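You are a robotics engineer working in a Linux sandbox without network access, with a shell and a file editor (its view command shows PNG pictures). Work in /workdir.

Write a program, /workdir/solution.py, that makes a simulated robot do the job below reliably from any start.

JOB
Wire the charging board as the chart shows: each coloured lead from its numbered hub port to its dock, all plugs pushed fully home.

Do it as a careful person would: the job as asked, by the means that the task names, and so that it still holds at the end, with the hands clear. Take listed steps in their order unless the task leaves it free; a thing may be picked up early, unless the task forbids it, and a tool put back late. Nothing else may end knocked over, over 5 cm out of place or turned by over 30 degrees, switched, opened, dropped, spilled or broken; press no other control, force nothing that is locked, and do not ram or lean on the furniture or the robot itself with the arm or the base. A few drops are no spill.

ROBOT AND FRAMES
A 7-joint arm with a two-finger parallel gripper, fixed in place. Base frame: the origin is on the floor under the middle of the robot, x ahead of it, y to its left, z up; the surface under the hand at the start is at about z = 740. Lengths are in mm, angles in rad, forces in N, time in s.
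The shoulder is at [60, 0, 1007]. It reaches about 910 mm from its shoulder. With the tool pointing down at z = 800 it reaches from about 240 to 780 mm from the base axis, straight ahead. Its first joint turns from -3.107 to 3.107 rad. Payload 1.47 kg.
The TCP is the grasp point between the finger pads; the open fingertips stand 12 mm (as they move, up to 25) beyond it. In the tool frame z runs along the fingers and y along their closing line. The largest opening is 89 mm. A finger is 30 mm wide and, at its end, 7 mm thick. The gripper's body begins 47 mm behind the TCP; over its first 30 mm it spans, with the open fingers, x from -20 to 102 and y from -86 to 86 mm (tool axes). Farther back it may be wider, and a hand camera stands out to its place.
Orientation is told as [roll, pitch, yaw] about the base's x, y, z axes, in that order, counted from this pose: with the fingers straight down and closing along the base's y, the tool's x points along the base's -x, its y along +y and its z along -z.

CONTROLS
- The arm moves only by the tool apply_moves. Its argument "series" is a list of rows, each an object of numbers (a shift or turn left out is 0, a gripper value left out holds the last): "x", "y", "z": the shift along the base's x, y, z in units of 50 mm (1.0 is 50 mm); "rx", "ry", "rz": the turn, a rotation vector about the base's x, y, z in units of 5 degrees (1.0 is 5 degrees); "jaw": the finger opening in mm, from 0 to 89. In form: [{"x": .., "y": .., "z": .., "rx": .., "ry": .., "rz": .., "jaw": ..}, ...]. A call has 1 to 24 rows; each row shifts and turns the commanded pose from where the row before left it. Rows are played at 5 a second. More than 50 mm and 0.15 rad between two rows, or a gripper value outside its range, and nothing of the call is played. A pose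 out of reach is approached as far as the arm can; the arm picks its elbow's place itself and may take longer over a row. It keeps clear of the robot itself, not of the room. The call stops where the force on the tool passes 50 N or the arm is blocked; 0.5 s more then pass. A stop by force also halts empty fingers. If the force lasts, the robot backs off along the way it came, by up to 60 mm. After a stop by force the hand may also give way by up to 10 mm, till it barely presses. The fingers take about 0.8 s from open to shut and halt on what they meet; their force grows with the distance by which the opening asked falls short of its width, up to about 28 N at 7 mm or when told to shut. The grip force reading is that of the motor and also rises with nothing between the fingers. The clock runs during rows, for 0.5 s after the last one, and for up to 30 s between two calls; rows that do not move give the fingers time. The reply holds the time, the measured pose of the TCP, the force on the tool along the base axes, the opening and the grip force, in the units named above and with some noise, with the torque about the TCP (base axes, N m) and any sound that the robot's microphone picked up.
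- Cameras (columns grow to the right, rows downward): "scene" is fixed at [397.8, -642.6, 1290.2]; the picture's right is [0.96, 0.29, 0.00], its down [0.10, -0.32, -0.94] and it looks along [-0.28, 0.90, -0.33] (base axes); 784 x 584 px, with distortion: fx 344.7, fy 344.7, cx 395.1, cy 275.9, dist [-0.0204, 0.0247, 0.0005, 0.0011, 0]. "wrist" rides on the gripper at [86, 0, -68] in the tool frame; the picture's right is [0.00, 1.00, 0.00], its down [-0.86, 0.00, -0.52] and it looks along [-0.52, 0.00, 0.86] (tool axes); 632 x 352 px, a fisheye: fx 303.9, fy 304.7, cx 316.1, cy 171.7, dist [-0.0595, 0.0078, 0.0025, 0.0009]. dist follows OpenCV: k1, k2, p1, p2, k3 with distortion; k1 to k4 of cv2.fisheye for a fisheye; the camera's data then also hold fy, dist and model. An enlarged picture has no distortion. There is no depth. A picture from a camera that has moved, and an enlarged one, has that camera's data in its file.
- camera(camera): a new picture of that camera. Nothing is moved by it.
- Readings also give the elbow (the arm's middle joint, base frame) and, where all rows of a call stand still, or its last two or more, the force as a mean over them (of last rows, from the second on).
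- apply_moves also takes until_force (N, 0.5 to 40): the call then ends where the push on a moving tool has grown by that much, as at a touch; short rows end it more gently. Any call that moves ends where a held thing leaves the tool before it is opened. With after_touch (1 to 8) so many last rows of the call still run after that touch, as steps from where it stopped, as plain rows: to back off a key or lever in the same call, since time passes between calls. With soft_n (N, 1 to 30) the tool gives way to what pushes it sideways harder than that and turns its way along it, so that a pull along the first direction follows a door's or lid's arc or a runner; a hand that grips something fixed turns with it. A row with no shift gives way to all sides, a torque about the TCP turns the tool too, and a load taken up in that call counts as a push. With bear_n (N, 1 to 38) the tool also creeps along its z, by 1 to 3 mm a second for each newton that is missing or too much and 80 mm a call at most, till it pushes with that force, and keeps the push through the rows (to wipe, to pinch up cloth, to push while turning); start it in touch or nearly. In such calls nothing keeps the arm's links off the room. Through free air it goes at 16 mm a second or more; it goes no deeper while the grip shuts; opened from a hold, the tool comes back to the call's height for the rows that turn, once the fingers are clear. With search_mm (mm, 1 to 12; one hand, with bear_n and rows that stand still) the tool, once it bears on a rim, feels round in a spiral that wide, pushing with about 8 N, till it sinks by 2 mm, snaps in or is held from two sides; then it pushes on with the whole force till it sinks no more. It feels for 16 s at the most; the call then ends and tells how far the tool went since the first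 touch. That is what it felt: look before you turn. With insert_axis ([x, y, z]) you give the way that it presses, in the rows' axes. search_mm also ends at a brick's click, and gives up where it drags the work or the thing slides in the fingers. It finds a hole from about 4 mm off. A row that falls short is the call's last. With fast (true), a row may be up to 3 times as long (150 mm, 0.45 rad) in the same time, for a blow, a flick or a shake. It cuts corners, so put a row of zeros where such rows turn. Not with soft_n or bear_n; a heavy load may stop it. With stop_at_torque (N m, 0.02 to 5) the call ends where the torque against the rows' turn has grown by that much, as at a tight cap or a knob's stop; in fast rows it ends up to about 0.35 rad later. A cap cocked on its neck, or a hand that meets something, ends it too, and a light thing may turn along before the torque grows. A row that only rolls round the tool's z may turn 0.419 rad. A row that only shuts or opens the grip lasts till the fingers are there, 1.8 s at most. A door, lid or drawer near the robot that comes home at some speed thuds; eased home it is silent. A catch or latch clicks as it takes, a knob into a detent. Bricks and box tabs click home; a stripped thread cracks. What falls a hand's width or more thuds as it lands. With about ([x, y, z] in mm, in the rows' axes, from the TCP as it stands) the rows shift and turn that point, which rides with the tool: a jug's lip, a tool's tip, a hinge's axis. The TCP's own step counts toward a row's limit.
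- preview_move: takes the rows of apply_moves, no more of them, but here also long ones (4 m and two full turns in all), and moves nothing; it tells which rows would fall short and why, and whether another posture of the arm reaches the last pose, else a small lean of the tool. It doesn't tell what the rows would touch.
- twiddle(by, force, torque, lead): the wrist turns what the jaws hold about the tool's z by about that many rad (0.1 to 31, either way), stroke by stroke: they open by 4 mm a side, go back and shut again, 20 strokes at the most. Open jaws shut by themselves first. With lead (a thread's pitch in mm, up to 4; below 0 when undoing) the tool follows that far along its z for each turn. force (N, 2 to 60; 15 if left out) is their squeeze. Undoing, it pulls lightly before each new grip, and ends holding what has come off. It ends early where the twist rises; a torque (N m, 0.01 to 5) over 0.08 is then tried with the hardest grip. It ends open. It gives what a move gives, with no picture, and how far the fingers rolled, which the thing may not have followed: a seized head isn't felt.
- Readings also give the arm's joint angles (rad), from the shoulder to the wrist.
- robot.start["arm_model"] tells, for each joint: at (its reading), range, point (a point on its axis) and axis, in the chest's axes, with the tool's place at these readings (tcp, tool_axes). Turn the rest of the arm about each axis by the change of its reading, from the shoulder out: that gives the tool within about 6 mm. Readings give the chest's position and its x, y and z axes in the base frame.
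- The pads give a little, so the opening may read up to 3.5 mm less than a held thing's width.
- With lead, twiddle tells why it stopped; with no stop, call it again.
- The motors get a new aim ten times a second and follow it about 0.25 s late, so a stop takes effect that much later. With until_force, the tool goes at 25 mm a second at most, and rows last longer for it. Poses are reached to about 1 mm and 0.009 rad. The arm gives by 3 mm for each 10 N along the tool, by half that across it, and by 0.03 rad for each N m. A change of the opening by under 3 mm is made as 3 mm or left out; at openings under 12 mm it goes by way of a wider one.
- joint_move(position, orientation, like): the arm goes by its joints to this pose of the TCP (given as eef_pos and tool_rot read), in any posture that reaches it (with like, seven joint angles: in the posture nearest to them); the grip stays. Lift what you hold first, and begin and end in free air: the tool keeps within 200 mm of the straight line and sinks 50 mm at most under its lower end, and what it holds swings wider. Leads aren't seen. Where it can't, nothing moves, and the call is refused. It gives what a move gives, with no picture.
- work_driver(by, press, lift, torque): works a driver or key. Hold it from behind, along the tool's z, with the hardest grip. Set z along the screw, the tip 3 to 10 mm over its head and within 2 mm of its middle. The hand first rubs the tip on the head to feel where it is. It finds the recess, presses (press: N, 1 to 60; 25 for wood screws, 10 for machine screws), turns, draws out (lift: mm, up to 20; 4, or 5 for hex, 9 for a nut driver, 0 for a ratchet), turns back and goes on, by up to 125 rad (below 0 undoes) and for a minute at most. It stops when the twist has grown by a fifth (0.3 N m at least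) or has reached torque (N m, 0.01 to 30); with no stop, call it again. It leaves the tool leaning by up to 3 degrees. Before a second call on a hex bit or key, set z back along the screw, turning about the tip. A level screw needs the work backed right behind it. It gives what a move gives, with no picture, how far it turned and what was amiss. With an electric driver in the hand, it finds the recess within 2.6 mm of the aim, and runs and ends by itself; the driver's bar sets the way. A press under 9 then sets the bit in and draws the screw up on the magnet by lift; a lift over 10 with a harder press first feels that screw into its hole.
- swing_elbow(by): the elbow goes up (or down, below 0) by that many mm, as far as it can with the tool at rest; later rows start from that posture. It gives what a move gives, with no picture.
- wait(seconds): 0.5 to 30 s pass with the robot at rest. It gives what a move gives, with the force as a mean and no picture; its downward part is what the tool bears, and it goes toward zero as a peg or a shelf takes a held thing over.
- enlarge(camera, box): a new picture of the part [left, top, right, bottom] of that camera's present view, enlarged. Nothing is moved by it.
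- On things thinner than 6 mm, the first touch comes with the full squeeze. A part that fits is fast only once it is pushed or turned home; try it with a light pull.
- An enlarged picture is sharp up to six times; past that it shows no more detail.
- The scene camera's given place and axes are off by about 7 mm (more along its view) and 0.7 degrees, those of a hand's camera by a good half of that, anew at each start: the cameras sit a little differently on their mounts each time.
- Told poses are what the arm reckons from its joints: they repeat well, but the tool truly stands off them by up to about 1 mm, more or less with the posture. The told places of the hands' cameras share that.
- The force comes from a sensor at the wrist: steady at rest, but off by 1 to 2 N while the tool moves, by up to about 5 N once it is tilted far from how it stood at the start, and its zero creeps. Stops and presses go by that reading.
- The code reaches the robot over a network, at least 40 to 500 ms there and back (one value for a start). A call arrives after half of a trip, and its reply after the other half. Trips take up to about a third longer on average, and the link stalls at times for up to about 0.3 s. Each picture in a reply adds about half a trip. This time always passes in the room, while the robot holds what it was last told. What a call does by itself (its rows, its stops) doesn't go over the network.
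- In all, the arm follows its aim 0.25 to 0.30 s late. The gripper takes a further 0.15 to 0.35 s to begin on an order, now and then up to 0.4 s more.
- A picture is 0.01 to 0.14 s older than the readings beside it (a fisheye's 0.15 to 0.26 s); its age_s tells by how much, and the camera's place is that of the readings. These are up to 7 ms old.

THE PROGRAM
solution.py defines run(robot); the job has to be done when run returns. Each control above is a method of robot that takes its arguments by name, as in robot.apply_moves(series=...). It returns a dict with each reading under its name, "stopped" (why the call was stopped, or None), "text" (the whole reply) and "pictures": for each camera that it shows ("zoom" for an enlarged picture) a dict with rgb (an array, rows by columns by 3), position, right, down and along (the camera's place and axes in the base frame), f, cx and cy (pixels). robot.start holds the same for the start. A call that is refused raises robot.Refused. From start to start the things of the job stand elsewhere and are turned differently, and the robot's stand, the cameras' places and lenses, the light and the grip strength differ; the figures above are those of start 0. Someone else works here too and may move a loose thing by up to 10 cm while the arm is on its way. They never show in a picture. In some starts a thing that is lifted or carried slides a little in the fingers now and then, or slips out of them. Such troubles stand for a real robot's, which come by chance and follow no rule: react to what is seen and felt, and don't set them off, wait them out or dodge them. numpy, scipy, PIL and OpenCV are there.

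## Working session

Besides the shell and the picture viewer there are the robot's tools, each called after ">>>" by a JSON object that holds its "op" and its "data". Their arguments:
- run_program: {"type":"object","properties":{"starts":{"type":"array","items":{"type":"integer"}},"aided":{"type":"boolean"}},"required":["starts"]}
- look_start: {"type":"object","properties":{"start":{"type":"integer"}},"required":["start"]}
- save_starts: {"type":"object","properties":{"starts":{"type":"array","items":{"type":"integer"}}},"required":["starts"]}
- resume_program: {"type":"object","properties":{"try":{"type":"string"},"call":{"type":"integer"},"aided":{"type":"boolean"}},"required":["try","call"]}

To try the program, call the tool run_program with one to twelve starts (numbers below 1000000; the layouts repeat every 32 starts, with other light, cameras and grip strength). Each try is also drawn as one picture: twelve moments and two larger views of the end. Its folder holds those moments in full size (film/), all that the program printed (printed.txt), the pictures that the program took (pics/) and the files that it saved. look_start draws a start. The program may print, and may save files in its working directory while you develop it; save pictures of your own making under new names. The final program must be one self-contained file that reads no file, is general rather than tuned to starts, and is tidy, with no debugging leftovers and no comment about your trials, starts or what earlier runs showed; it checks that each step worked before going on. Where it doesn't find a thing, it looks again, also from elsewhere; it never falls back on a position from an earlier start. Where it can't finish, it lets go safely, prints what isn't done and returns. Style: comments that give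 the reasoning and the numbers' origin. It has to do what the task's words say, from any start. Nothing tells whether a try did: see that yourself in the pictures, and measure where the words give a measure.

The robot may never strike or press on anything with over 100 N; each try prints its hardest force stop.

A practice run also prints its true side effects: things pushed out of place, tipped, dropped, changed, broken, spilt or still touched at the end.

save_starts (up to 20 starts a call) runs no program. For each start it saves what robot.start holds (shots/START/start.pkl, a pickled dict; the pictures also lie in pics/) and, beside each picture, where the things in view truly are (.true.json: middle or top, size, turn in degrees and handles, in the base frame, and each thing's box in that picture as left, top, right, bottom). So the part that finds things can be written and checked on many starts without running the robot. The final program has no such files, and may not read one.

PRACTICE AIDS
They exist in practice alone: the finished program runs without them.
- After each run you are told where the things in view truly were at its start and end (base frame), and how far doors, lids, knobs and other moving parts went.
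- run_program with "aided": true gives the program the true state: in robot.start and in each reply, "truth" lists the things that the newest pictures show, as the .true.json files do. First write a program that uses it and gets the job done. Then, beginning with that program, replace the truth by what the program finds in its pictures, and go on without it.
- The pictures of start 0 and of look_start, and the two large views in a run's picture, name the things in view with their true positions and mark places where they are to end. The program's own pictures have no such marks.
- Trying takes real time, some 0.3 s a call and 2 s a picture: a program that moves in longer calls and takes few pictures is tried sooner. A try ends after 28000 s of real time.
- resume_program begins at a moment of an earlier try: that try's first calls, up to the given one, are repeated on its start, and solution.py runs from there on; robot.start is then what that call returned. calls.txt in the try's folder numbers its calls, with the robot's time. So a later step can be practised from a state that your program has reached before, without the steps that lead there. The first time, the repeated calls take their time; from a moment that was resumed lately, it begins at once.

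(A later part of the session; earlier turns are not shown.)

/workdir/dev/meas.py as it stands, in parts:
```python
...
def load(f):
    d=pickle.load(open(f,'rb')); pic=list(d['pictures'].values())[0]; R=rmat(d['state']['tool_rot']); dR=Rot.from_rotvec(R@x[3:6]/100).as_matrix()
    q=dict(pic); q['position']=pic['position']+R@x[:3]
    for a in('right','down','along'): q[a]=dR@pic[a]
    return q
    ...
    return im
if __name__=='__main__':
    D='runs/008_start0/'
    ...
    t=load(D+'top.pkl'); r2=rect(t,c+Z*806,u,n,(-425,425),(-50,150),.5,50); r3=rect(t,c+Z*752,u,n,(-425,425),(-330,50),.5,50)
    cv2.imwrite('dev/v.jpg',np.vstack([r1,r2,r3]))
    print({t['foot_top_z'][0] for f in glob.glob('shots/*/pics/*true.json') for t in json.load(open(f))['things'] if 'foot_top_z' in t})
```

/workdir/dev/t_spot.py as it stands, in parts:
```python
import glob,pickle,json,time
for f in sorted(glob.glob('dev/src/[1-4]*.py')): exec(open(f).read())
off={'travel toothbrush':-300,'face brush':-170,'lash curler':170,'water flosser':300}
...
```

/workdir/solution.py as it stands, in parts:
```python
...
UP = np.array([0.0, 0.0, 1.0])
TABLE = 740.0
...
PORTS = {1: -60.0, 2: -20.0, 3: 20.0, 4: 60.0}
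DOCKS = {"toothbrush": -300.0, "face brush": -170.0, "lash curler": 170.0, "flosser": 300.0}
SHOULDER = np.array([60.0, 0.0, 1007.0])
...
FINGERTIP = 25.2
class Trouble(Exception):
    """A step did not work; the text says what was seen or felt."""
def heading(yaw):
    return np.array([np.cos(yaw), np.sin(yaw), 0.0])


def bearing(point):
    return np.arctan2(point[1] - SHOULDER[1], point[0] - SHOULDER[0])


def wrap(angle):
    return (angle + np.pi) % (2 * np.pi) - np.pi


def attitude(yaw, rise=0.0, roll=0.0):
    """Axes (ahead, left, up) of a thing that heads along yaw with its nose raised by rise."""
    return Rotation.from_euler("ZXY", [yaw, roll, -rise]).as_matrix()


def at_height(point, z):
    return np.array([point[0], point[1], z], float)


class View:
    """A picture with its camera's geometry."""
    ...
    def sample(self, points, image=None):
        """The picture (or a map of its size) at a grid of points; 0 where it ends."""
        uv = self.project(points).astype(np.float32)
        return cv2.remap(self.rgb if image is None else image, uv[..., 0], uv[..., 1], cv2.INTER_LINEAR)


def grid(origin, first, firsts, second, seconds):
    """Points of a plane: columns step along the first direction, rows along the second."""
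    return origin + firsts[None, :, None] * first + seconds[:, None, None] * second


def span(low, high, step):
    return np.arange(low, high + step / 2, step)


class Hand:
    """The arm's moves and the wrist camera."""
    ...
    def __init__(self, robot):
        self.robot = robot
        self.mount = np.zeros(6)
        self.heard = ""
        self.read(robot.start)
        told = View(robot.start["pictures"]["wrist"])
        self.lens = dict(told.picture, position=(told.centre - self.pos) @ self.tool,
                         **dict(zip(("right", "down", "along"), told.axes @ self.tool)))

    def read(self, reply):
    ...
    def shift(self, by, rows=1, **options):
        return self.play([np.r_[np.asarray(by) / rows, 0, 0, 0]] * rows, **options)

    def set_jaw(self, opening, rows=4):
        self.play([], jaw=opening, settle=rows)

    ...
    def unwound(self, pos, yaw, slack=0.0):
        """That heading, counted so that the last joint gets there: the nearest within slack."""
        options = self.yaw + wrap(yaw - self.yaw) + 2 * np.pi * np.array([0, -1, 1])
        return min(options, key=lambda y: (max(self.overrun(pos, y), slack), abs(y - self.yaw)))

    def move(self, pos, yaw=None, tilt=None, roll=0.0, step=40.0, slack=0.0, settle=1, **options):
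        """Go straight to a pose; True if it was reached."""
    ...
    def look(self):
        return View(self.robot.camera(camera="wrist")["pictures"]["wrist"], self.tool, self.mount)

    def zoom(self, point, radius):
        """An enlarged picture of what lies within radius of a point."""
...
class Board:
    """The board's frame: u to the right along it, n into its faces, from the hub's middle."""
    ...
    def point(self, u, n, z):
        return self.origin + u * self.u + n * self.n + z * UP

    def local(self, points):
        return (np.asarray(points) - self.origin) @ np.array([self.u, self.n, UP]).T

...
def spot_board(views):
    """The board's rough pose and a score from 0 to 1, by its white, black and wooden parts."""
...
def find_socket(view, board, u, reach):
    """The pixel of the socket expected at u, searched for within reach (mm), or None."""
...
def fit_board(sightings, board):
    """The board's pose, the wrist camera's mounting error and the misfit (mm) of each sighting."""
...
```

```bash
cd /workdir; cat > dev/src/45_locate.py <<'E'


def locate_board(hand):
    """Find the board roughly, then fit it and the wrist camera's mount to its sockets."""
    views = [View(picture) for picture in hand.robot.start["pictures"].values()]
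    score, board = spot_board(views)
    hand.move(at_height(hand.pos, max(hand.pos[2], 1090)), jaw=89)
    ahead = bearing(board.origin if score > 0.55 else hand.pos)
    for turn in (0.0, 0.6, -0.6, 1.2, -1.2):
        hand.move(at_height(SHOULDER + 330 * heading(ahead + turn), 1090), ahead + turn - 0.25, 0.15)
        score, board = spot_board([hand.look()])
        if score > 0.65:
            try:
                return sight_sockets(hand, board)
            except Trouble as trouble:
                print(trouble)
                hand.move(at_height(hand.pos - 60 * board.n, 1090), tilt=0.15)
    raise Trouble("the charging board was not found")


def sight_sockets(hand, board):
    tour = [(0.0, -0.35, 0.5, 100, 90), (-170.0, 0.0, 0.3, 100, 110), (-300.0, 0.3, 0.5, 90, 90),
            (0.0, -0.7, 0.15, 80, 110), (170.0, -0.7, 0.5, 90, 90), (300.0, -0.85, 0.3, 100, 110)]
    sightings = []
    hand.move(board.point(0, -180, TABLE + 200), board.yaw - 0.35, 0.3, slack=0.1)
    for u, turn, tilt, back, height in tour:
        yaw = board.yaw + turn
        hand.move(at_height(board.socket(u) - back * heading(yaw), TABLE + height), yaw, tilt, slack=0.3, settle=2)
        view = hand.zoom(board.socket(u), 35 if u else 75)
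        for socket in [u] if u else PORTS.values():
            pixel = find_socket(view, board, socket, 16)
            if pixel is not None:
                sightings.append((view, socket, pixel))
        if sightings:
            board, hand.mount, misfit = fit_board(sightings, board)
    good = [s for s, miss in zip(sightings, misfit) if miss < 0.7] if sightings else []
    if len(good) < 7 or len({view for view, _, _ in good}) < 4:
        raise Trouble(f"only {len(good)} sightings of sockets agree")
    board, hand.mount, _ = fit_board(good, board)
    return board
E
cat > dev/naive.py <<'E'

import pickle
np.set_printoptions(precision=1,suppress=True,linewidth=200)
LOG=open('log.txt','w')
def log(*a): print(*a,file=LOG,flush=True)
def dump(name,v,board):
    pickle.dump(dict(pictures={'x':v.picture},centre=v.centre,axes=v.axes,tool=v.tool,board=(*board.origin[:2],board.yaw)),open(name+'.pkl','wb'))
def tplugs(robot,col): return sorted([t for t in robot.wait(seconds=.5)['truth'] if t['name']==col+' plug'],key=lambda t:-t['size'][0])
def run(robot):
    hand=Hand(robot); board=locate_board(hand); log('mount',hand.mount[:3],hand.mount[3:]*100,board.origin,np.degrees(board.yaw))
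    B=np.array([board.u,board.n,UP]); k=0
    def st(tag): log(tag,hand.reply['clock'],board.local(hand.pos),'F',B@hand.force,'w',hand.width,'j7',hand.reply['joint angles'][6],hand.reply['elbow'][2],hand.heard,hand.reply['stopped'] or '')
    def pl(t): return f"[{t['size'][0]:.0f} {board.local(t['centre']).round()} yaw {np.degrees(wrap(np.radians(t['yaw']+90)-board.yaw)):.0f} tilt {t['tilt']} z {t['foot_top_z']}]"
    def overview():
        nonlocal k
        hand.move(board.point(np.clip(board.local(hand.pos)[0],-100,100),-150,950))
        hand.move(board.point(0,-125,1020),board.yaw+np.pi,0,settle=2,jaw=89)
        dump(f'o{k}',hand.look(),board); k+=1
    overview()
    for col,port,dock in(('red',4,'lash curler'),('orange',2,'toothbrush'),('blue',1,'face brush'),('green',3,'flosser')):
        for end,u in enumerate((PORTS[port],DOCKS[dock])):
            T=tplugs(robot,col)
            if len(T)<2: print(col,'not seen'); continue
            t=T[end]; y=np.radians(t['yaw']+90); L=t['size'][2]; P=np.array(t['centre']); log('==',col,end,*map(pl,T))
            tiplen=L-38; tilt=0.1*end
            G=P+heading(y)*(L/2-tiplen-22)
            side=board.local(G)[1]+66*abs(heading(y)@board.u)+18*abs(heading(y)@board.n)
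            if side>0 or P[2]>750: print(col,end,'not graspable',pl(t)); continue
            tcp=at_height(G,TABLE+1+15*np.sin(tilt))+attitude(y,tilt)[:,2]*FINGERTIP
            hand.move(tcp+UP*130,y,tilt,jaw=t['size'][0]+12,slack=.2); hand.move(tcp+UP*60,y,tilt,settle=2,slack=.4)
            dump(f'h{k}',hand.zoom(P,45),board)
            hand.move(tcp+UP*16,slack=.4); hand.move(tcp-UP*4,step=2,until_force=2.5); st('touch')
            drop=hand.pos[2]-tcp[2]
            hand.shift(UP*1,settle=1); hand.set_jaw(0,5); st('shut')
            dump(f'g{k}',hand.zoom(P,28),board)
            tip=(at_height(G+heading(y)*(22+tiplen),TABLE+t['size'][1]/2)-hand.pos)@hand.axes
            hand.move(hand.pos+UP*60,step=15)
            goal=lambda gap: board.socket(u)-gap*board.n-attitude(board.yaw,tilt)@tip
            y0=hand.yaw; slack=.6 if end==0 else .25
            yaw=hand.unwound(goal(0),board.yaw,slack)
            ok=hand.move(goal(70)+UP*25,yaw,tilt,step=20,slack=slack); st(f'carry {ok} turn {np.degrees(yaw-y0):.0f}')
            hand.move(goal(10)+UP*25,yaw,tilt,step=15,slack=1); hand.move(goal(14),yaw,tilt,step=8,slack=1); hand.move(goal(10),yaw,tilt,slack=1,settle=2); st('stand')
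            zero=hand.force.copy()
            dump(f's{k}',hand.zoom(board.socket(u)-board.n*25,28),board); log(*map(pl,tplugs(robot,col)))
            hand.move(goal(5),yaw,tilt,slack=1); hand.move(goal(1.5),yaw,tilt,slack=1); hand.heard=''
            err=B@(hand.pos-goal(0)); hand.shift(board.n*6,12,until_force=3); 
            for i in range(16):
                f=B@(hand.force-zero); d=B@(hand.pos-goal(0)); log('   ',d,f,hand.heard)
                if 'snap' in hand.heard and f[1]<-15 or f[1]<-36 or (f[1]<-12 and d[1]<1.8) or d[1]>14: break
                hand.shift(np.array([.3*f[0],2.2,.3*f[2]+.4])@B,settle=1)
            snap='snap' in hand.heard
            for i in range(4):
                f=B@(hand.force-zero)
                if np.abs(f).max()<2: break
                hand.shift(np.array([.3*f[0],.45*f[1]+.17*f[2],.3*f[2]+.17*f[1]])@B,2,settle=1); st('unload')
            hand.set_jaw(t['size'][0]+9); hand.move(hand.pos+UP*25,step=8); hand.move(hand.pos+UP*30-board.n*80)
            T=tplugs(robot,col); log(*map(pl,T))
            print(col,end,'snap' if snap else 'NO',f'drop {drop:.1f} w {hand.width} turn {np.degrees(yaw-y0):.0f}',err,d,*(map(pl,T[1:]) if not end else ''))
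            overview()
E
cat > dev/ov.py <<'E'
import glob,pickle,sys,os
for f in sorted(glob.glob('dev/src/[1-4]*.py')): exec(open(f).read())
def loadv(f):
    d=pickle.load(open(f,'rb')); v=View(d['pictures']['x']); v.centre=d['centre']; v.axes=d['axes']; v.tool=d['tool']; return v,Board(*d['board'])
if __name__=='__main__':
    ims=[]
    for D in sys.argv[1:]:
        for k in range(9):
            if not os.path.exists(f'{D}/o{k}.pkl'): ims.append(ims[0]*0); continue
            v,b=loadv(f'{D}/o{k}.pkl'); im=v.sample(grid(b.point(0,0,745),b.u,span(-470,470,1.5),b.n,span(-370,20,1.5)[::-1]))[:,:,::-1].copy()
            cv2.putText(im,f'{D.split("start")[1]}:{k}',(5,250),0,.6,(0,255,255),2); ims.append(im)
    cv2.imwrite('dev/v.jpg',np.vstack([np.hstack(ims[i:i+3]) for i in range(0,len(ims),3)]))
E
cat dev/src/*.py dev/naive.py > solution.py
```

```text
(no output)
```

>>> {"op": "run_program", "data": {"starts": [0,5,11,13], "aided": true}}

```text
start 0: the program ran to its end; ended at 470 s after 286 calls; force stops 0; side effects: none; picture: runs/013_start0/film.png
truly, at the start (base frame, mm): blue lead middle [528.0, 60.0, 743.0]; blue plug middle [402.0, 128.0, 745.0], turned 54.0 degrees; blue plug middle [454.0, 152.0, 745.0], turned 61.0 degrees; orange lead middle [287.0, 382.0, 743.0]; orange plug middle [340.0, 255.0, 745.0], turned -118.0 degrees; orange plug middle [368.0, 308.0, 746.0], turned -118.0 degrees; green lead middle [96.0, 504.0, 743.0]; green plug middle [193.0, 412.0, 745.0], turned -121.0 degrees; green plug middle [224.0, 464.0, 746.0], turned -121.0 degrees; red lead middle [548.0, 169.0, 744.0]; red plug middle [477.0, 269.0, 745.0], turned 18.0 degrees; red plug middle [525.0, 308.0, 745.0], turned 18.0 degrees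; face brush middle [401.0, 556.0, 853.0], turned -48.0 degrees; travel toothbrush middle [316.0, 655.0, 915.0], turned -48.0 degrees
truly, at the end (base frame, mm): blue lead middle [335.0, 391.0, 762.0]; blue plug middle [421.0, 427.0, 780.0], turned -49.0 degrees; blue plug middle [344.0, 505.0, 785.0], turned -48.0 degrees; orange lead middle [316.0, 490.0, 762.0]; orange plug middle [448.0, 397.0, 780.0], turned -49.0 degrees; orange plug middle [260.0, 605.0, 780.0], turned -48.0 degrees; green lead middle [499.0, 201.0, 772.0]; green plug middle [475.0, 367.0, 780.0], turned -47.0 degrees; green plug middle [662.0, 159.0, 780.0], turned -48.0 degrees; red lead middle [388.0, 301.0, 751.0]; red plug middle [501.0, 338.0, 780.0], turned -50.0 degrees; red plug middle [513.0, 315.0, 745.0], turned -76.0 degrees; face brush middle [401.0, 556.0, 853.0], turned -48.0 degrees; lash curler middle [630.0, 306.0, 864.0], turned -48.0 degrees; travel toothbrush middle [316.0, 655.0, 915.0], turned -48.0 degrees; water flosser middle [717.0, 209.0, 907.0], turned -48.0 degrees
red 0 snap drop -1.3 w 26.0 turn -66 [-0.2 -1.4  0.1] [-1.   9.7  0.7] [13 [ 94. -13. 745.] yaw 61 tilt 90 z [740.0, 750.0]]
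red 1 not graspable [13 [ 94. -13. 745.] yaw 61 tilt 90 z [740.0, 750.0]]
orange 0 snap drop -1.2 w 26.0 turn 70 [ 0.1 -0.7  0.7] [0.1 9.4 0.7] [12 [  -7. -133.  746.] yaw -70 tilt 90 z [740.0, 752.0]]
orange 1 snap drop -1.2 w 21.3 turn 70 [-0.1 -1.5 -0.2] [0.4 9.4 1. ]
blue 0 snap drop -1.0 w 26.0 turn -101 [ 0.4 -1.5 -0.3] [0.5 9.1 0.8] [13 [  91. -150.  745.] yaw 28 tilt 89 z [740.0, 751.0]]
blue 1 NO drop -1.0 w 22.1 turn 332 [-0.1 -4.9 -0.3] [-0.2 -4.7  0.1]
green 0 snap drop -1.4 w 26.0 turn 73 [-0.1 -0.8 -0.1] [0.4 9.6 0.4] [12 [-206. -109.  746.] yaw 46 tilt 90 z [740.0, 752.0]]
green 1 snap drop -1.3 w 21.3 turn -46 [ 0.1 -2.2  0.6] [ 0.4 10.3  0.7]

start 5: the program ran to its end; ended at 458 s after 243 calls; force stops 0; side effects: none; picture: runs/013_start5/film.png
truly, at the start (base frame, mm): blue lead middle [372.0, 123.0, 743.0]; blue plug middle [294.0, 231.0, 745.0], turned 23.0 degrees; blue plug middle [350.0, 253.0, 745.0], turned 23.0 degrees; orange lead middle [111.0, 496.0, 744.0]; orange plug middle [212.0, 422.0, 745.0], turned -114.0 degrees; orange plug middle [247.0, 465.0, 746.0], turned -114.0 degrees; green lead middle [85.0, 422.0, 744.0]; green plug middle [169.0, 314.0, 745.0], turned -131.0 degrees; green plug middle [200.0, 365.0, 746.0], turned -130.0 degrees; red lead middle [433.0, 314.0, 743.0]; red plug middle [316.0, 371.0, 745.0], turned 56.0 degrees; red plug middle [351.0, 420.0, 745.0], turned 56.0 degrees; lash curler middle [488.0, 416.0, 864.0], turned -43.0 degrees; water flosser middle [583.0, 327.0, 907.0], turned -43.0 degrees; wiring chart middle [524.0, 628.0, 873.0], turned -33.0 degrees; face brush middle [237.0, 645.0, 853.0], turned -43.0 degrees
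truly, at the end (base frame, mm): blue lead middle [138.0, 544.0, 764.0]; blue plug middle [167.0, 534.0, 745.0], turned -87.0 degrees; blue plug middle [179.0, 589.0, 776.0], turned -42.0 degrees; orange lead middle [181.0, 442.0, 749.0]; orange plug middle [298.0, 491.0, 780.0], turned -43.0 degrees; orange plug middle [290.0, 465.0, 746.0], turned -105.0 degrees; green lead middle [197.0, 391.0, 753.0]; green plug middle [328.0, 464.0, 780.0], turned -43.0 degrees; green plug middle [269.0, 334.0, 746.0], turned -142.0 degrees; red lead middle [320.0, 332.0, 767.0]; red plug middle [357.0, 434.0, 781.0], turned -38.0 degrees; red plug middle [322.0, 467.0, 746.0], turned -63.0 degrees; face brush middle [237.0, 645.0, 853.0], turned -43.0 degrees; lash curler middle [488.0, 416.0, 864.0], turned -43.0 degrees; travel toothbrush middle [145.0, 736.0, 915.0], turned -43.0 degrees; water flosser middle [583.0, 327.0, 907.0], turned -43.0 degrees
red 0 snap drop -1.3 w 25.9 turn -99 [-0.8 -0.8 -0.1] [ 0.  10.3  0.5] [13 [ 64. -32. 745.] yaw 58 tilt 90 z [740.0, 750.0]]
red 1 not graspable [13 [ 64. -32. 745.] yaw 58 tilt 90 z [740.0, 750.0]]
orange 0 snap drop -1.3 w 25.9 turn 71 [ 0.3 -1.7  0.2] [0.6 9.5 0.8] [12 [-14. -47. 746.] yaw -73 tilt 90 z [740.0, 752.0]]
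orange 1 not graspable [12 [-14. -47. 746.] yaw -73 tilt 90 z [740.0, 752.0]]
blue 0 NO drop 2.5 w 26.4 turn -66 [-1.6 -1.3  0.8] [0.3 0.6 0.9] [13 [  91. -210.  745.] yaw 10 tilt 90 z [740.0, 750.0]]
blue 1 NO drop -1.1 w 22.1 turn 350 [-1.1 -2.4  0.2] [-4.   1.   0.1]
green 0 snap drop -1.2 w 25.9 turn 87 [-0.7 -1.6 -1.1] [0.3 9.5 0.7] [12 [  64. -153.  746.] yaw -100 tilt 90 z [740.0, 752.0]]
green 1 NO drop 7.8 w 20.8 turn -260 [-0.4 -1.9 -0.1] [-1.5 15.4  2.1]

start 11: the program ran to its end; ended at 483 s after 252 calls; force stops 0; side effects: none; picture: runs/013_start11/film.png
truly, at the start (base frame, mm): blue lead middle [634.0, 137.0, 743.0]; blue plug middle [502.0, 162.0, 745.0], turned 65.0 degrees; blue plug middle [529.0, 216.0, 745.0], turned 65.0 degrees; orange lead middle [455.0, 447.0, 743.0]; orange plug middle [476.0, 317.0, 745.0], turned -159.0 degrees; orange plug middle [533.0, 337.0, 746.0], turned -159.0 degrees; green lead middle [273.0, 496.0, 743.0]; green plug middle [301.0, 365.0, 745.0], turned -155.0 degrees; green plug middle [355.0, 391.0, 746.0], turned -155.0 degrees; red lead middle [712.0, 124.0, 743.0]; red plug middle [602.0, 200.0, 745.0], turned 44.0 degrees; red plug middle [647.0, 238.0, 745.0], turned 42.0 degrees; lash curler middle [742.0, 298.0, 864.0], turned -49.0 degrees; face brush middle [516.0, 551.0, 853.0], turned -49.0 degrees
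truly, at the end (base frame, mm): blue lead middle [479.0, 395.0, 775.0]; blue plug middle [535.0, 422.0, 780.0], turned -49.0 degrees; blue plug middle [461.0, 504.0, 780.0], turned -49.0 degrees; orange lead middle [689.0, 156.0, 746.0]; orange plug middle [536.0, 183.0, 745.0], turned 55.0 degrees; orange plug middle [611.0, 190.0, 749.0], turned 49.0 degrees; green lead middle [463.0, 262.0, 752.0]; green plug middle [588.0, 361.0, 780.0], turned -48.0 degrees; green plug middle [384.0, 393.0, 746.0], turned 6.0 degrees; red lead middle [550.0, 206.0, 751.0]; red plug middle [614.0, 331.0, 780.0], turned -48.0 degrees; red plug middle [670.0, 256.0, 745.0], turned -42.0 degrees; face brush middle [516.0, 551.0, 853.0], turned -49.0 degrees; lash curler middle [742.0, 298.0, 864.0], turned -49.0 degrees; travel toothbrush middle [433.0, 651.0, 915.0], turned -49.0 degrees; water flosser middle [828.0, 200.0, 907.0], turned -49.0 degrees
red 0 snap drop 2.1 w 25.9 turn -93 [-0.2 -1.7  0.4] [-1.1 10.2  0.7] [13 [147. -32. 745.] yaw 48 tilt 90 z [740.0, 750.0]]
red 1 not graspable [13 [147. -32. 745.] yaw 48 tilt 90 z [740.0, 750.0]]
orange 0 snap drop -1.5 w 25.9 turn 110 [-0.4 -1.6 -0. ] [-0.1  9.4  0.5] [12 [  9. -65. 746.] yaw -77 tilt 90 z [740.0, 752.0]]
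orange 1 not graspable [12 [  9. -65. 746.] yaw -77 tilt 90 z [740.0, 752.0]]
blue 0 snap drop 2.2 w 25.9 turn -106 [-0.  -1.1 -0.4] [-1.6  8.6 -0.2] [13 [  99. -111.  745.] yaw -11 tilt 89 z [740.0, 751.0]]
blue 1 snap drop -1.2 w 22.1 turn 371 [-0.1 -1.8  0.2] [-0.8  7.3  0.6]
green 0 snap drop -1.8 w 25.9 turn 106 [-0.1 -1.7  0.5] [-0.4 10.4  0.6] [12 [-147. -150.  746.] yaw 18 tilt 90 z [740.0, 752.0]]
green 1 NO drop 2.0 w 20.8 turn -18 [-0.5 -1.7 -0.2] [ 0.9 14.2  1.4]

start 13: the program ran to its end; ended at 358 s after 230 calls; force stops 0; side effects: none; picture: runs/013_start13/film.png
truly, at the start (base frame, mm): blue lead middle [512.0, 131.0, 743.0]; blue plug middle [379.0, 144.0, 745.0], turned 72.0 degrees; blue plug middle [399.0, 200.0, 745.0], turned 72.0 degrees; orange lead middle [312.0, 456.0, 743.0]; orange plug middle [373.0, 338.0, 745.0], turned -140.0 degrees; orange plug middle [419.0, 377.0, 746.0], turned -140.0 degrees; green lead middle [189.0, 372.0, 743.0]; green plug middle [283.0, 278.0, 745.0], turned -122.0 degrees; green plug middle [315.0, 328.0, 746.0], turned -122.0 degrees; red lead middle [594.0, 204.0, 743.0]; red plug middle [478.0, 252.0, 745.0], turned 65.0 degrees; red plug middle [504.0, 306.0, 745.0], turned 65.0 degrees; lash curler middle [614.0, 320.0, 864.0], turned -46.0 degrees; water flosser middle [705.0, 227.0, 907.0], turned -46.0 degrees
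truly, at the end (base frame, mm): blue lead middle [238.0, 402.0, 746.0]; blue plug middle [355.0, 409.0, 745.0], turned -95.0 degrees; blue plug middle [320.0, 505.0, 774.0], turned -35.0 degrees; orange lead middle [391.0, 284.0, 753.0]; orange plug middle [428.0, 404.0, 780.0], turned -46.0 degrees; orange plug middle [431.0, 388.0, 746.0], turned -44.0 degrees; green lead middle [518.0, 223.0, 753.0]; green plug middle [479.0, 316.0, 746.0], turned -6.0 degrees; green plug middle [651.0, 175.0, 780.0], turned -45.0 degrees; red lead middle [448.0, 345.0, 766.0]; red plug middle [550.0, 283.0, 745.0], turned -123.0 degrees; red plug middle [537.0, 258.0, 745.0], turned -101.0 degrees; face brush middle [374.0, 561.0, 853.0], turned -46.0 degrees; lash curler middle [614.0, 320.0, 864.0], turned -46.0 degrees; travel toothbrush middle [286.0, 657.0, 915.0], turned -46.0 degrees; water flosser middle [705.0, 227.0, 907.0], turned -46.0 degrees
red 0 NO drop -1.2 w 26.0 turn -111 [-0.1 -1.8  0.1] [ 0.1 -1.3  0.6] [13 [ 84. -16. 745.] yaw 53 tilt 90 z [740.0, 750.0]]
red 1 not graspable [13 [ 84. -16. 745.] yaw 53 tilt 90 z [740.0, 750.0]]
orange 0 snap drop -1.2 w 26.0 turn 94 [ 0.7 -2.1  0.8] [1.8 9.7 1. ] [12 [ -2. -40. 746.] yaw -53 tilt 90 z [740.0, 752.0]]
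orange 1 not graspable [12 [ -2. -40. 746.] yaw -53 tilt 90 z [740.0, 752.0]]
blue 0 NO drop -1.2 w 26.5 turn -116 [-0.2 -2.   0.4] [-0.3  0.3 -0.2] [13 [  93. -147.  745.] yaw -48 tilt 90 z [740.0, 750.0]]
blue 1 NO drop -0.9 w 22.0 turn 49 [ 0.1 -1.8 -0.3] [ 0.1  0.4 -0.4]
green 0 NO drop -1.3 w 26.0 turn 74 [-0.4 -1.9  0.4] [0.1 0.7 0.5] [12 [-54. -94. 746.] yaw -36 tilt 90 z [740.0, 752.0]]
green 1 snap drop -1.3 w 21.2 turn -324 [-0.2 -1.4 -0.1] [ 1.7  8.6 -0.3]
```

```bash
cd /workdir && ls dev dev/src runs | head -80 && cat dev/src/10_head.py dev/src/20_view.py dev/src/30_hand.py
```

```text
dev:
ba.py
base.py
base2.py
kin.py
meas.py
naive.py
ov.py
sheet.py
sheet_scene_0.jpg
sheet_scene_1.jpg
sheet_scene_2.jpg
sheet_scene_3.jpg
sheet_wrist_0.jpg
sheet_wrist_1.jpg
sheet_wrist_2.jpg
show.py
src
t_spot.py
v.jpg
v2.jpg

dev/src:
10_head.py
20_view.py
30_hand.py
40_board.py
45_locate.py

runs:
002_start1
004_start0
005_start20
006_start2
007_start2
008_start0
008_start4
008_start9
009_start0
010_start0
011_start0
012_start0
013_start0
013_start11
013_start13
013_start5
"""Wire the charging board: each lead from its hub port to its dock."""
import cv2
import numpy as np
from scipy.optimize import least_squares
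from scipy.spatial.transform import Rotation

UP = np.array([0.0, 0.0, 1.0])
TABLE = 740.0
SOCKET_Z = TABLE + 40
BOX_TOP = TABLE + 66
PLANK_TOP = TABLE + 14
PLANK_HALF = 378.0
PORTS = {1: -60.0, 2: -20.0, 3: 20.0, 4: 60.0}
DOCKS = {"toothbrush": -300.0, "face brush": -170.0, "lash curler": 170.0, "flosser": 300.0}
SHOULDER = np.array([60.0, 0.0, 1007.0])
TOOL_DOWN = np.diag([-1.0, 1.0, -1.0])
FINGERTIP = 25.2


class Trouble(Exception):
    """A step did not work; the text says what was seen or felt."""


def heading(yaw):
    return np.array([np.cos(yaw), np.sin(yaw), 0.0])


def bearing(point):
    return np.arctan2(point[1] - SHOULDER[1], point[0] - SHOULDER[0])


def wrap(angle):
    return (angle + np.pi) % (2 * np.pi) - np.pi


def attitude(yaw, rise=0.0, roll=0.0):
    """Axes (ahead, left, up) of a thing that heads along yaw with its nose raised by rise."""
    return Rotation.from_euler("ZXY", [yaw, roll, -rise]).as_matrix()


def at_height(point, z):
    return np.array([point[0], point[1], z], float)


class View:
    """A picture with its camera's geometry."""

    def __init__(self, picture, tool=np.eye(3), mount=np.zeros(6)):
        self.picture = picture
        self.rgb = picture["rgb"]
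        self.tool = tool
        self.remount(mount)

    def remount(self, mount):
        """Correct the told camera by a shift (mm) and a turn (rad), both in tool axes."""
        told = np.array([self.picture[k] for k in ("right", "down", "along")])
        self.centre = self.picture["position"] + self.tool @ mount[:3]
        self.axes = Rotation.from_rotvec(self.tool @ mount[3:]).apply(told)

    def project(self, points):
        p = self.picture
        x, y, z = np.moveaxis((np.asarray(points) - self.centre) @ self.axes.T, -1, 0)
        r = np.hypot(x, y) + 1e-9
        angle = np.minimum(np.arctan2(r, z), 1.4)
        if p.get("model") == "fisheye":
            radius = angle * np.polyval(np.r_[p["dist"][::-1], 1], angle ** 2)
        else:
            radius = np.tan(angle)
        return np.stack([p["cx"] + p["f"] * radius * x / r,
                         p["cy"] + p.get("fy", p["f"]) * radius * y / r], -1)

    def sample(self, points, image=None):
        """The picture (or a map of its size) at a grid of points; 0 where it ends."""
        uv = self.project(points).astype(np.float32)
        return cv2.remap(self.rgb if image is None else image, uv[..., 0], uv[..., 1], cv2.INTER_LINEAR)


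def grid(origin, first, firsts, second, seconds):
    """Points of a plane: columns step along the first direction, rows along the second."""
    return origin + firsts[None, :, None] * first + seconds[:, None, None] * second


def span(low, high, step):
    return np.arange(low, high + step / 2, step)


class Hand:
    """The arm's moves and the wrist camera."""

    LAST_JOINT = 2.95

    def __init__(self, robot):
        self.robot = robot
        self.mount = np.zeros(6)
        self.heard = ""
        self.read(robot.start)
        told = View(robot.start["pictures"]["wrist"])
        self.lens = dict(told.picture, position=(told.centre - self.pos) @ self.tool,
                         **dict(zip(("right", "down", "along"), told.axes @ self.tool)))

    def read(self, reply):
        self.reply = reply
        self.pos = np.array(reply["eef_pos"], float)
        self.axes = Rotation.from_euler("xyz", reply["tool_rot"]).as_matrix()
        self.tool = self.axes @ TOOL_DOWN
        yaw, self.roll, pitch = Rotation.from_matrix(self.axes).as_euler("ZXY")
        self.tilt = -pitch
        expected = bearing(self.pos) - np.pi - reply["joint angles"][6]
        self.yaw = expected + wrap(yaw - expected)
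        self.force = np.array(reply.get("mean force", reply["force"]), float)
        self.width = reply["grip_width"]
        self.heard += " ".join(line for line in reply["text"].splitlines() if line.startswith("heard"))

    def play(self, steps, jaw=None, settle=0, **options):
        """Play rows of (shift in mm, turn in rad); True if nothing stopped them."""
        units = np.repeat([50.0, np.radians(5)], 3)
        steps = list(steps) + [np.zeros(6)] * settle
        rows = [dict(zip(("x", "y", "z", "rx", "ry", "rz"), map(float, s / units))) for s in steps]
        if jaw is not None:
            rows[0]["jaw"] = float(jaw)
        self.read(self.robot.apply_moves(series=rows, **options))
        return not self.reply["stopped"]

    def shift(self, by, rows=1, **options):
        return self.play([np.r_[np.asarray(by) / rows, 0, 0, 0]] * rows, **options)

    def set_jaw(self, opening, rows=4):
        self.play([], jaw=opening, settle=rows)

    def overrun(self, pos, yaw):
        """How far the last joint would pass its range with the elbow upright."""
        return max(0.0, abs(bearing(pos) - np.pi - yaw) - self.LAST_JOINT)

    def unwound(self, pos, yaw, slack=0.0):
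        """That heading, counted so that the last joint gets there: the nearest within slack."""
        options = self.yaw + wrap(yaw - self.yaw) + 2 * np.pi * np.array([0, -1, 1])
        return min(options, key=lambda y: (max(self.overrun(pos, y), slack), abs(y - self.yaw)))

    def move(self, pos, yaw=None, tilt=None, roll=0.0, step=40.0, slack=0.0, settle=1, **options):
        """Go straight to a pose; True if it was reached."""
        pos = np.asarray(pos, float)
        goal = np.array([self.yaw if yaw is None else self.unwound(pos, yaw, slack),
                         self.tilt if tilt is None else tilt, roll])
        for _ in range(6):
            now = np.array([self.yaw, self.tilt, self.roll])
            count = int(np.ceil(max(np.linalg.norm(pos - self.pos) / step, np.linalg.norm(goal - now) / 0.14, 1)))
            last = count + settle <= 24
            turns = [attitude(*(now + (goal - now) * k / count)) for k in range(min(count, 24 if last else 20) + 1)]
            steps = [np.r_[(pos - self.pos) / count, Rotation.from_matrix(b @ a.T).as_rotvec()]
                     for a, b in zip(turns, turns[1:])]
            if not self.play(steps, settle=settle if last else 1, **options):
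                return False
            if last:
                break
        return np.linalg.norm(pos - self.pos) < 6 and abs(goal[0] - self.yaw) < 0.05

    def look(self):
        return View(self.robot.camera(camera="wrist")["pictures"]["wrist"], self.tool, self.mount)

    def zoom(self, point, radius):
        """An enlarged picture of what lies within radius of a point."""
        lens = dict(self.lens, position=self.pos + self.tool @ self.lens["position"],
                    **{k: self.tool @ self.lens[k] for k in ("right", "down", "along")})
        view = View(lens, self.tool, self.mount)
        half = np.clip(lens["f"] * np.arctan(radius / np.linalg.norm(point - view.centre)), 50, 200)
        size = np.array(view.rgb.shape[1::-1])
        middle = np.clip(view.project(point), 20, size - 20)
        half = np.minimum(half, np.minimum(middle, size - middle))
        reply = self.robot.enlarge(camera="wrist", box=np.r_[middle - half, middle + half].tolist())
        return View(reply["pictures"]["zoom"], self.tool, self.mount)
```

```bash
cd /workdir && cat dev/src/40_board.py dev/src/45_locate.py dev/naive.py
```

```text
class Board:
    """The board's frame: u to the right along it, n into its faces, from the hub's middle."""

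    def __init__(self, x, y, yaw):
        self.yaw = yaw
        self.origin = np.array([x, y, 0.0])
        self.u, self.n = heading(yaw - np.pi / 2), heading(yaw)

    def point(self, u, n, z):
        return self.origin + u * self.u + n * self.n + z * UP

    def local(self, points):
        return (np.asarray(points) - self.origin) @ np.array([self.u, self.n, UP]).T

    def socket(self, u):
        return self.point(u, 0, SOCKET_Z)


def spot_board(views):
    """The board's rough pose and a score from 0 to 1, by its white, black and wooden parts."""
    step = 5.0
    xs = span(-900, 1000, step)
    layers = [(BOX_TOP, [(u, 40, 4, 36) for u in DOCKS.values()], "white", 0.3),
              (BOX_TOP, [(0, 78, 4, 70)], "black", 0.3),
              (PLANK_TOP - 5, [(u, 12, 0, 8) for u in (-360, -235, -105, 105, 235, 360)], "wood", 0.2),
              (SOCKET_Z, [(u, 40, -2, 2) for u in DOCKS.values()], "white", 0.1),
              (TABLE, [(0, 370, -45, -10)], "grey", 0.1)]
    maps = []
    for z, _, kind, _ in layers:
        points = grid(z * UP, heading(0), xs, heading(np.pi / 2), xs)
        votes = [(v.sample(points, surface_map(v.rgb, kind)), v.sample(points).max(-1) > 0) for v in views]
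        maps.append(sum(v for v, _ in votes) / np.maximum(sum(seen for _, seen in votes), 1).astype(np.float32))
    best = (-1.0, None)
    offsets = span(-400, 400, step)
    around = grid(np.zeros(3), heading(0), offsets, heading(np.pi / 2), offsets)
    for yaw in np.radians(np.arange(0, 360, 2)):
        u, n, _ = np.moveaxis(Board(0, 0, yaw).local(around), -1, 0)
        score = 0
        for seen, (_, patches, _, weight) in zip(maps, layers):
            kernel = sum((abs(u - middle) <= half) & (n >= near) & (n <= far) for middle, half, near, far in patches)
            score = score + weight * cv2.filter2D(seen, -1, kernel / kernel.sum(), borderType=cv2.BORDER_CONSTANT)
        score[points @ heading(yaw) < 300] = 0
        row, column = np.unravel_index(score.argmax(), score.shape)
        if score[row, column] > best[0]:
            best = (score[row, column], Board(xs[column], xs[row], yaw))
    return best


def surface_map(rgb, kind):
    hue, saturation, value = cv2.split(cv2.cvtColor(rgb.astype(np.float32) / 255, cv2.COLOR_RGB2HSV))
    plain = (saturation < 0.25) & (value > 0.25)
    value = value / np.median(value[plain])
    return {"white": np.clip((value - 0.95) / 0.25, 0, 1) * (saturation < 0.3),
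            "black": (value < 0.6) & (value > 0.05) & (saturation < 0.35),
            "wood": (abs(hue - 35) < 12) & (saturation > 0.35),
            "grey": plain & (abs(value - 0.9) < 0.3)}[kind].astype(np.float32)


def find_socket(view, board, u, reach):
    """The pixel of the socket expected at u, searched for within reach (mm), or None."""
    step = 0.125
    a, b = np.meshgrid(span(-8.5, 8.5, step), span(-5, 5, step))
    if u in PORTS.values():
        pattern = np.exp(-np.maximum(abs(a) - 7.1, abs(b) - 3.25) ** 2 / 0.4)
    elif abs(u) < 200:
        pattern = np.clip(2 * np.maximum(abs(a) - 5.0, abs(b) - 2.1), -1, 1)
    else:
        pattern = np.clip(2 * (np.hypot(a, b) - 3.6), -1, 1)
    face = grid(board.socket(u), board.u, span(-8.5 - reach, 8.5 + reach, step), UP, span(-5 - reach, 5 + reach, step))
    grey = cv2.cvtColor(view.sample(face), cv2.COLOR_RGB2GRAY).astype(np.float32)
    match = cv2.matchTemplate(grey, pattern.astype(np.float32), cv2.TM_CCOEFF_NORMED)
    _, score, _, (column, row) = cv2.minMaxLoc(match)
    if score < (0.55 if u in PORTS.values() else 0.8):
        return None
    return view.project(face[row + a.shape[0] // 2, column + a.shape[1] // 2])


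def fit_board(sightings, board):
    """The board's pose, the wrist camera's mounting error and the misfit (mm) of each sighting."""
    def misfit(x):
        guess, out = Board(*x[:3]), []
        for view, u, pixel in sightings:
            view.remount(x[3:])
            socket = guess.socket(u)
            out.extend((view.project(socket) - pixel) * np.linalg.norm(socket - view.centre) / view.picture["f"])
        prior = (x - start) / [30, 30, 0.1, 4, 4, 4, 0.007, 0.007, 0.007]
        return np.r_[out, 0.2 * prior]

    start = np.r_[board.origin[:2], board.yaw, np.zeros(6)]
    fit = least_squares(misfit, start, loss="soft_l1", f_scale=0.3, x_scale=[1, 1, .003, 1, 1, 1, .003, .003, .003])
    return Board(*fit.x[:3]), fit.x[3:], np.hypot(*fit.fun[:-9].reshape(-1, 2).T)


def locate_board(hand):
    """Find the board roughly, then fit it and the wrist camera's mount to its sockets."""
    views = [View(picture) for picture in hand.robot.start["pictures"].values()]
    score, board = spot_board(views)
    hand.move(at_height(hand.pos, max(hand.pos[2], 1090)), jaw=89)
    ahead = bearing(board.origin if score > 0.55 else hand.pos)
    for turn in (0.0, 0.6, -0.6, 1.2, -1.2):
        hand.move(at_height(SHOULDER + 330 * heading(ahead + turn), 1090), ahead + turn - 0.25, 0.15)
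        score, board = spot_board([hand.look()])
        if score > 0.65:
            try:
                return sight_sockets(hand, board)
            except Trouble as trouble:
                print(trouble)
                hand.move(at_height(hand.pos - 60 * board.n, 1090), tilt=0.15)
    raise Trouble("the charging board was not found")


def sight_sockets(hand, board):
    tour = [(0.0, -0.35, 0.5, 100, 90), (-170.0, 0.0, 0.3, 100, 110), (-300.0, 0.3, 0.5, 90, 90),
            (0.0, -0.7, 0.15, 80, 110), (170.0, -0.7, 0.5, 90, 90), (300.0, -0.85, 0.3, 100, 110)]
    sightings = []
    hand.move(board.point(0, -180, TABLE + 200), board.yaw - 0.35, 0.3, slack=0.1)
    for u, turn, tilt, back, height in tour:
        yaw = board.yaw + turn
        hand.move(at_height(board.socket(u) - back * heading(yaw), TABLE + height), yaw, tilt, slack=0.3, settle=2)
        view = hand.zoom(board.socket(u), 35 if u else 75)
        for socket in [u] if u else PORTS.values():
            pixel = find_socket(view, board, socket, 16)
            if pixel is not None:
                sightings.append((view, socket, pixel))
        if sightings:
            board, hand.mount, misfit = fit_board(sightings, board)
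    good = [s for s, miss in zip(sightings, misfit) if miss < 0.7] if sightings else []
    if len(good) < 7 or len({view for view, _, _ in good}) < 4:
        raise Trouble(f"only {len(good)} sightings of sockets agree")
    board, hand.mount, _ = fit_board(good, board)
    return board

import pickle
np.set_printoptions(precision=1,suppress=True,linewidth=200)
LOG=open('log.txt','w')
def log(*a): print(*a,file=LOG,flush=True)
def dump(name,v,board):
    pickle.dump(dict(pictures={'x':v.picture},centre=v.centre,axes=v.axes,tool=v.tool,board=(*board.origin[:2],board.yaw)),open(name+'.pkl','wb'))
def tplugs(robot,col): return sorted([t for t in robot.wait(seconds=.5)['truth'] if t['name']==col+' plug'],key=lambda t:-t['size'][0])
def run(robot):
    hand=Hand(robot); board=locate_board(hand); log('mount',hand.mount[:3],hand.mount[3:]*100,board.origin,np.degrees(board.yaw))
    B=np.array([board.u,board.n,UP]); k=0
    def st(tag): log(tag,hand.reply['clock'],board.local(hand.pos),'F',B@hand.force,'w',hand.width,'j7',hand.reply['joint angles'][6],hand.reply['elbow'][2],hand.heard,hand.reply['stopped'] or '')
    def pl(t): return f"[{t['size'][0]:.0f} {board.local(t['centre']).round()} yaw {np.degrees(wrap(np.radians(t['yaw']+90)-board.yaw)):.0f} tilt {t['tilt']} z {t['foot_top_z']}]"
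    def overview():
        nonlocal k
        hand.move(board.point(np.clip(board.local(hand.pos)[0],-100,100),-150,950))
        hand.move(board.point(0,-125,1020),board.yaw+np.pi,0,settle=2,jaw=89)
        dump(f'o{k}',hand.look(),board); k+=1
    overview()
    for col,port,dock in(('red',4,'lash curler'),('orange',2,'toothbrush'),('blue',1,'face brush'),('green',3,'flosser')):
        for end,u in enumerate((PORTS[port],DOCKS[dock])):
            T=tplugs(robot,col)
            if len(T)<2: print(col,'not seen'); continue
            t=T[end]; y=np.radians(t['yaw']+90); L=t['size'][2]; P=np.array(t['centre']); log('==',col,end,*map(pl,T))
            tiplen=L-38; tilt=0.1*end
            G=P+heading(y)*(L/2-tiplen-22)
            side=board.local(G)[1]+66*abs(heading(y)@board.u)+18*abs(heading(y)@board.n)
            if side>0 or P[2]>750: print(col,end,'not graspable',pl(t)); continue
            tcp=at_height(G,TABLE+1+15*np.sin(tilt))+attitude(y,tilt)[:,2]*FINGERTIP
            hand.move(tcp+UP*130,y,tilt,jaw=t['size'][0]+12,slack=.2); hand.move(tcp+UP*60,y,tilt,settle=2,slack=.4)
            dump(f'h{k}',hand.zoom(P,45),board)
            hand.move(tcp+UP*16,slack=.4); hand.move(tcp-UP*4,step=2,until_force=2.5); st('touch')
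            drop=hand.pos[2]-tcp[2]
            hand.shift(UP*1,settle=1); hand.set_jaw(0,5); st('shut')
            dump(f'g{k}',hand.zoom(P,28),board)
            tip=(at_height(G+heading(y)*(22+tiplen),TABLE+t['size'][1]/2)-hand.pos)@hand.axes
            hand.move(hand.pos+UP*60,step=15)
            goal=lambda gap: board.socket(u)-gap*board.n-attitude(board.yaw,tilt)@tip
            y0=hand.yaw; slack=.6 if end==0 else .25
            yaw=hand.unwound(goal(0),board.yaw,slack)
            ok=hand.move(goal(70)+UP*25,yaw,tilt,step=20,slack=slack); st(f'carry {ok} turn {np.degrees(yaw-y0):.0f}')
            hand.move(goal(10)+UP*25,yaw,tilt,step=15,slack=1); hand.move(goal(14),yaw,tilt,step=8,slack=1); hand.move(goal(10),yaw,tilt,slack=1,settle=2); st('stand')
            zero=hand.force.copy()
            dump(f's{k}',hand.zoom(board.socket(u)-board.n*25,28),board); log(*map(pl,tplugs(robot,col)))
            hand.move(goal(5),yaw,tilt,slack=1); hand.move(goal(1.5),yaw,tilt,slack=1); hand.heard=''
            err=B@(hand.pos-goal(0)); hand.shift(board.n*6,12,until_force=3); 
            for i in range(16):
                f=B@(hand.force-zero); d=B@(hand.pos-goal(0)); log('   ',d,f,hand.heard)
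                if 'snap' in hand.heard and f[1]<-15 or f[1]<-36 or (f[1]<-12 and d[1]<1.8) or d[1]>14: break
                hand.shift(np.array([.3*f[0],2.2,.3*f[2]+.4])@B,settle=1)
            snap='snap' in hand.heard
            for i in range(4):
                f=B@(hand.force-zero)
                if np.abs(f).max()<2: break
                hand.shift(np.array([.3*f[0],.45*f[1]+.17*f[2],.3*f[2]+.17*f[1]])@B,2,settle=1); st('unload')
            hand.set_jaw(t['size'][0]+9); hand.move(hand.pos+UP*25,step=8); hand.move(hand.pos+UP*30-board.n*80)
            T=tplugs(robot,col); log(*map(pl,T))
            print(col,end,'snap' if snap else 'NO',f'drop {drop:.1f} w {hand.width} turn {np.degrees(yaw-y0):.0f}',err,d,*(map(pl,T[1:]) if not end else ''))
            overview()
```

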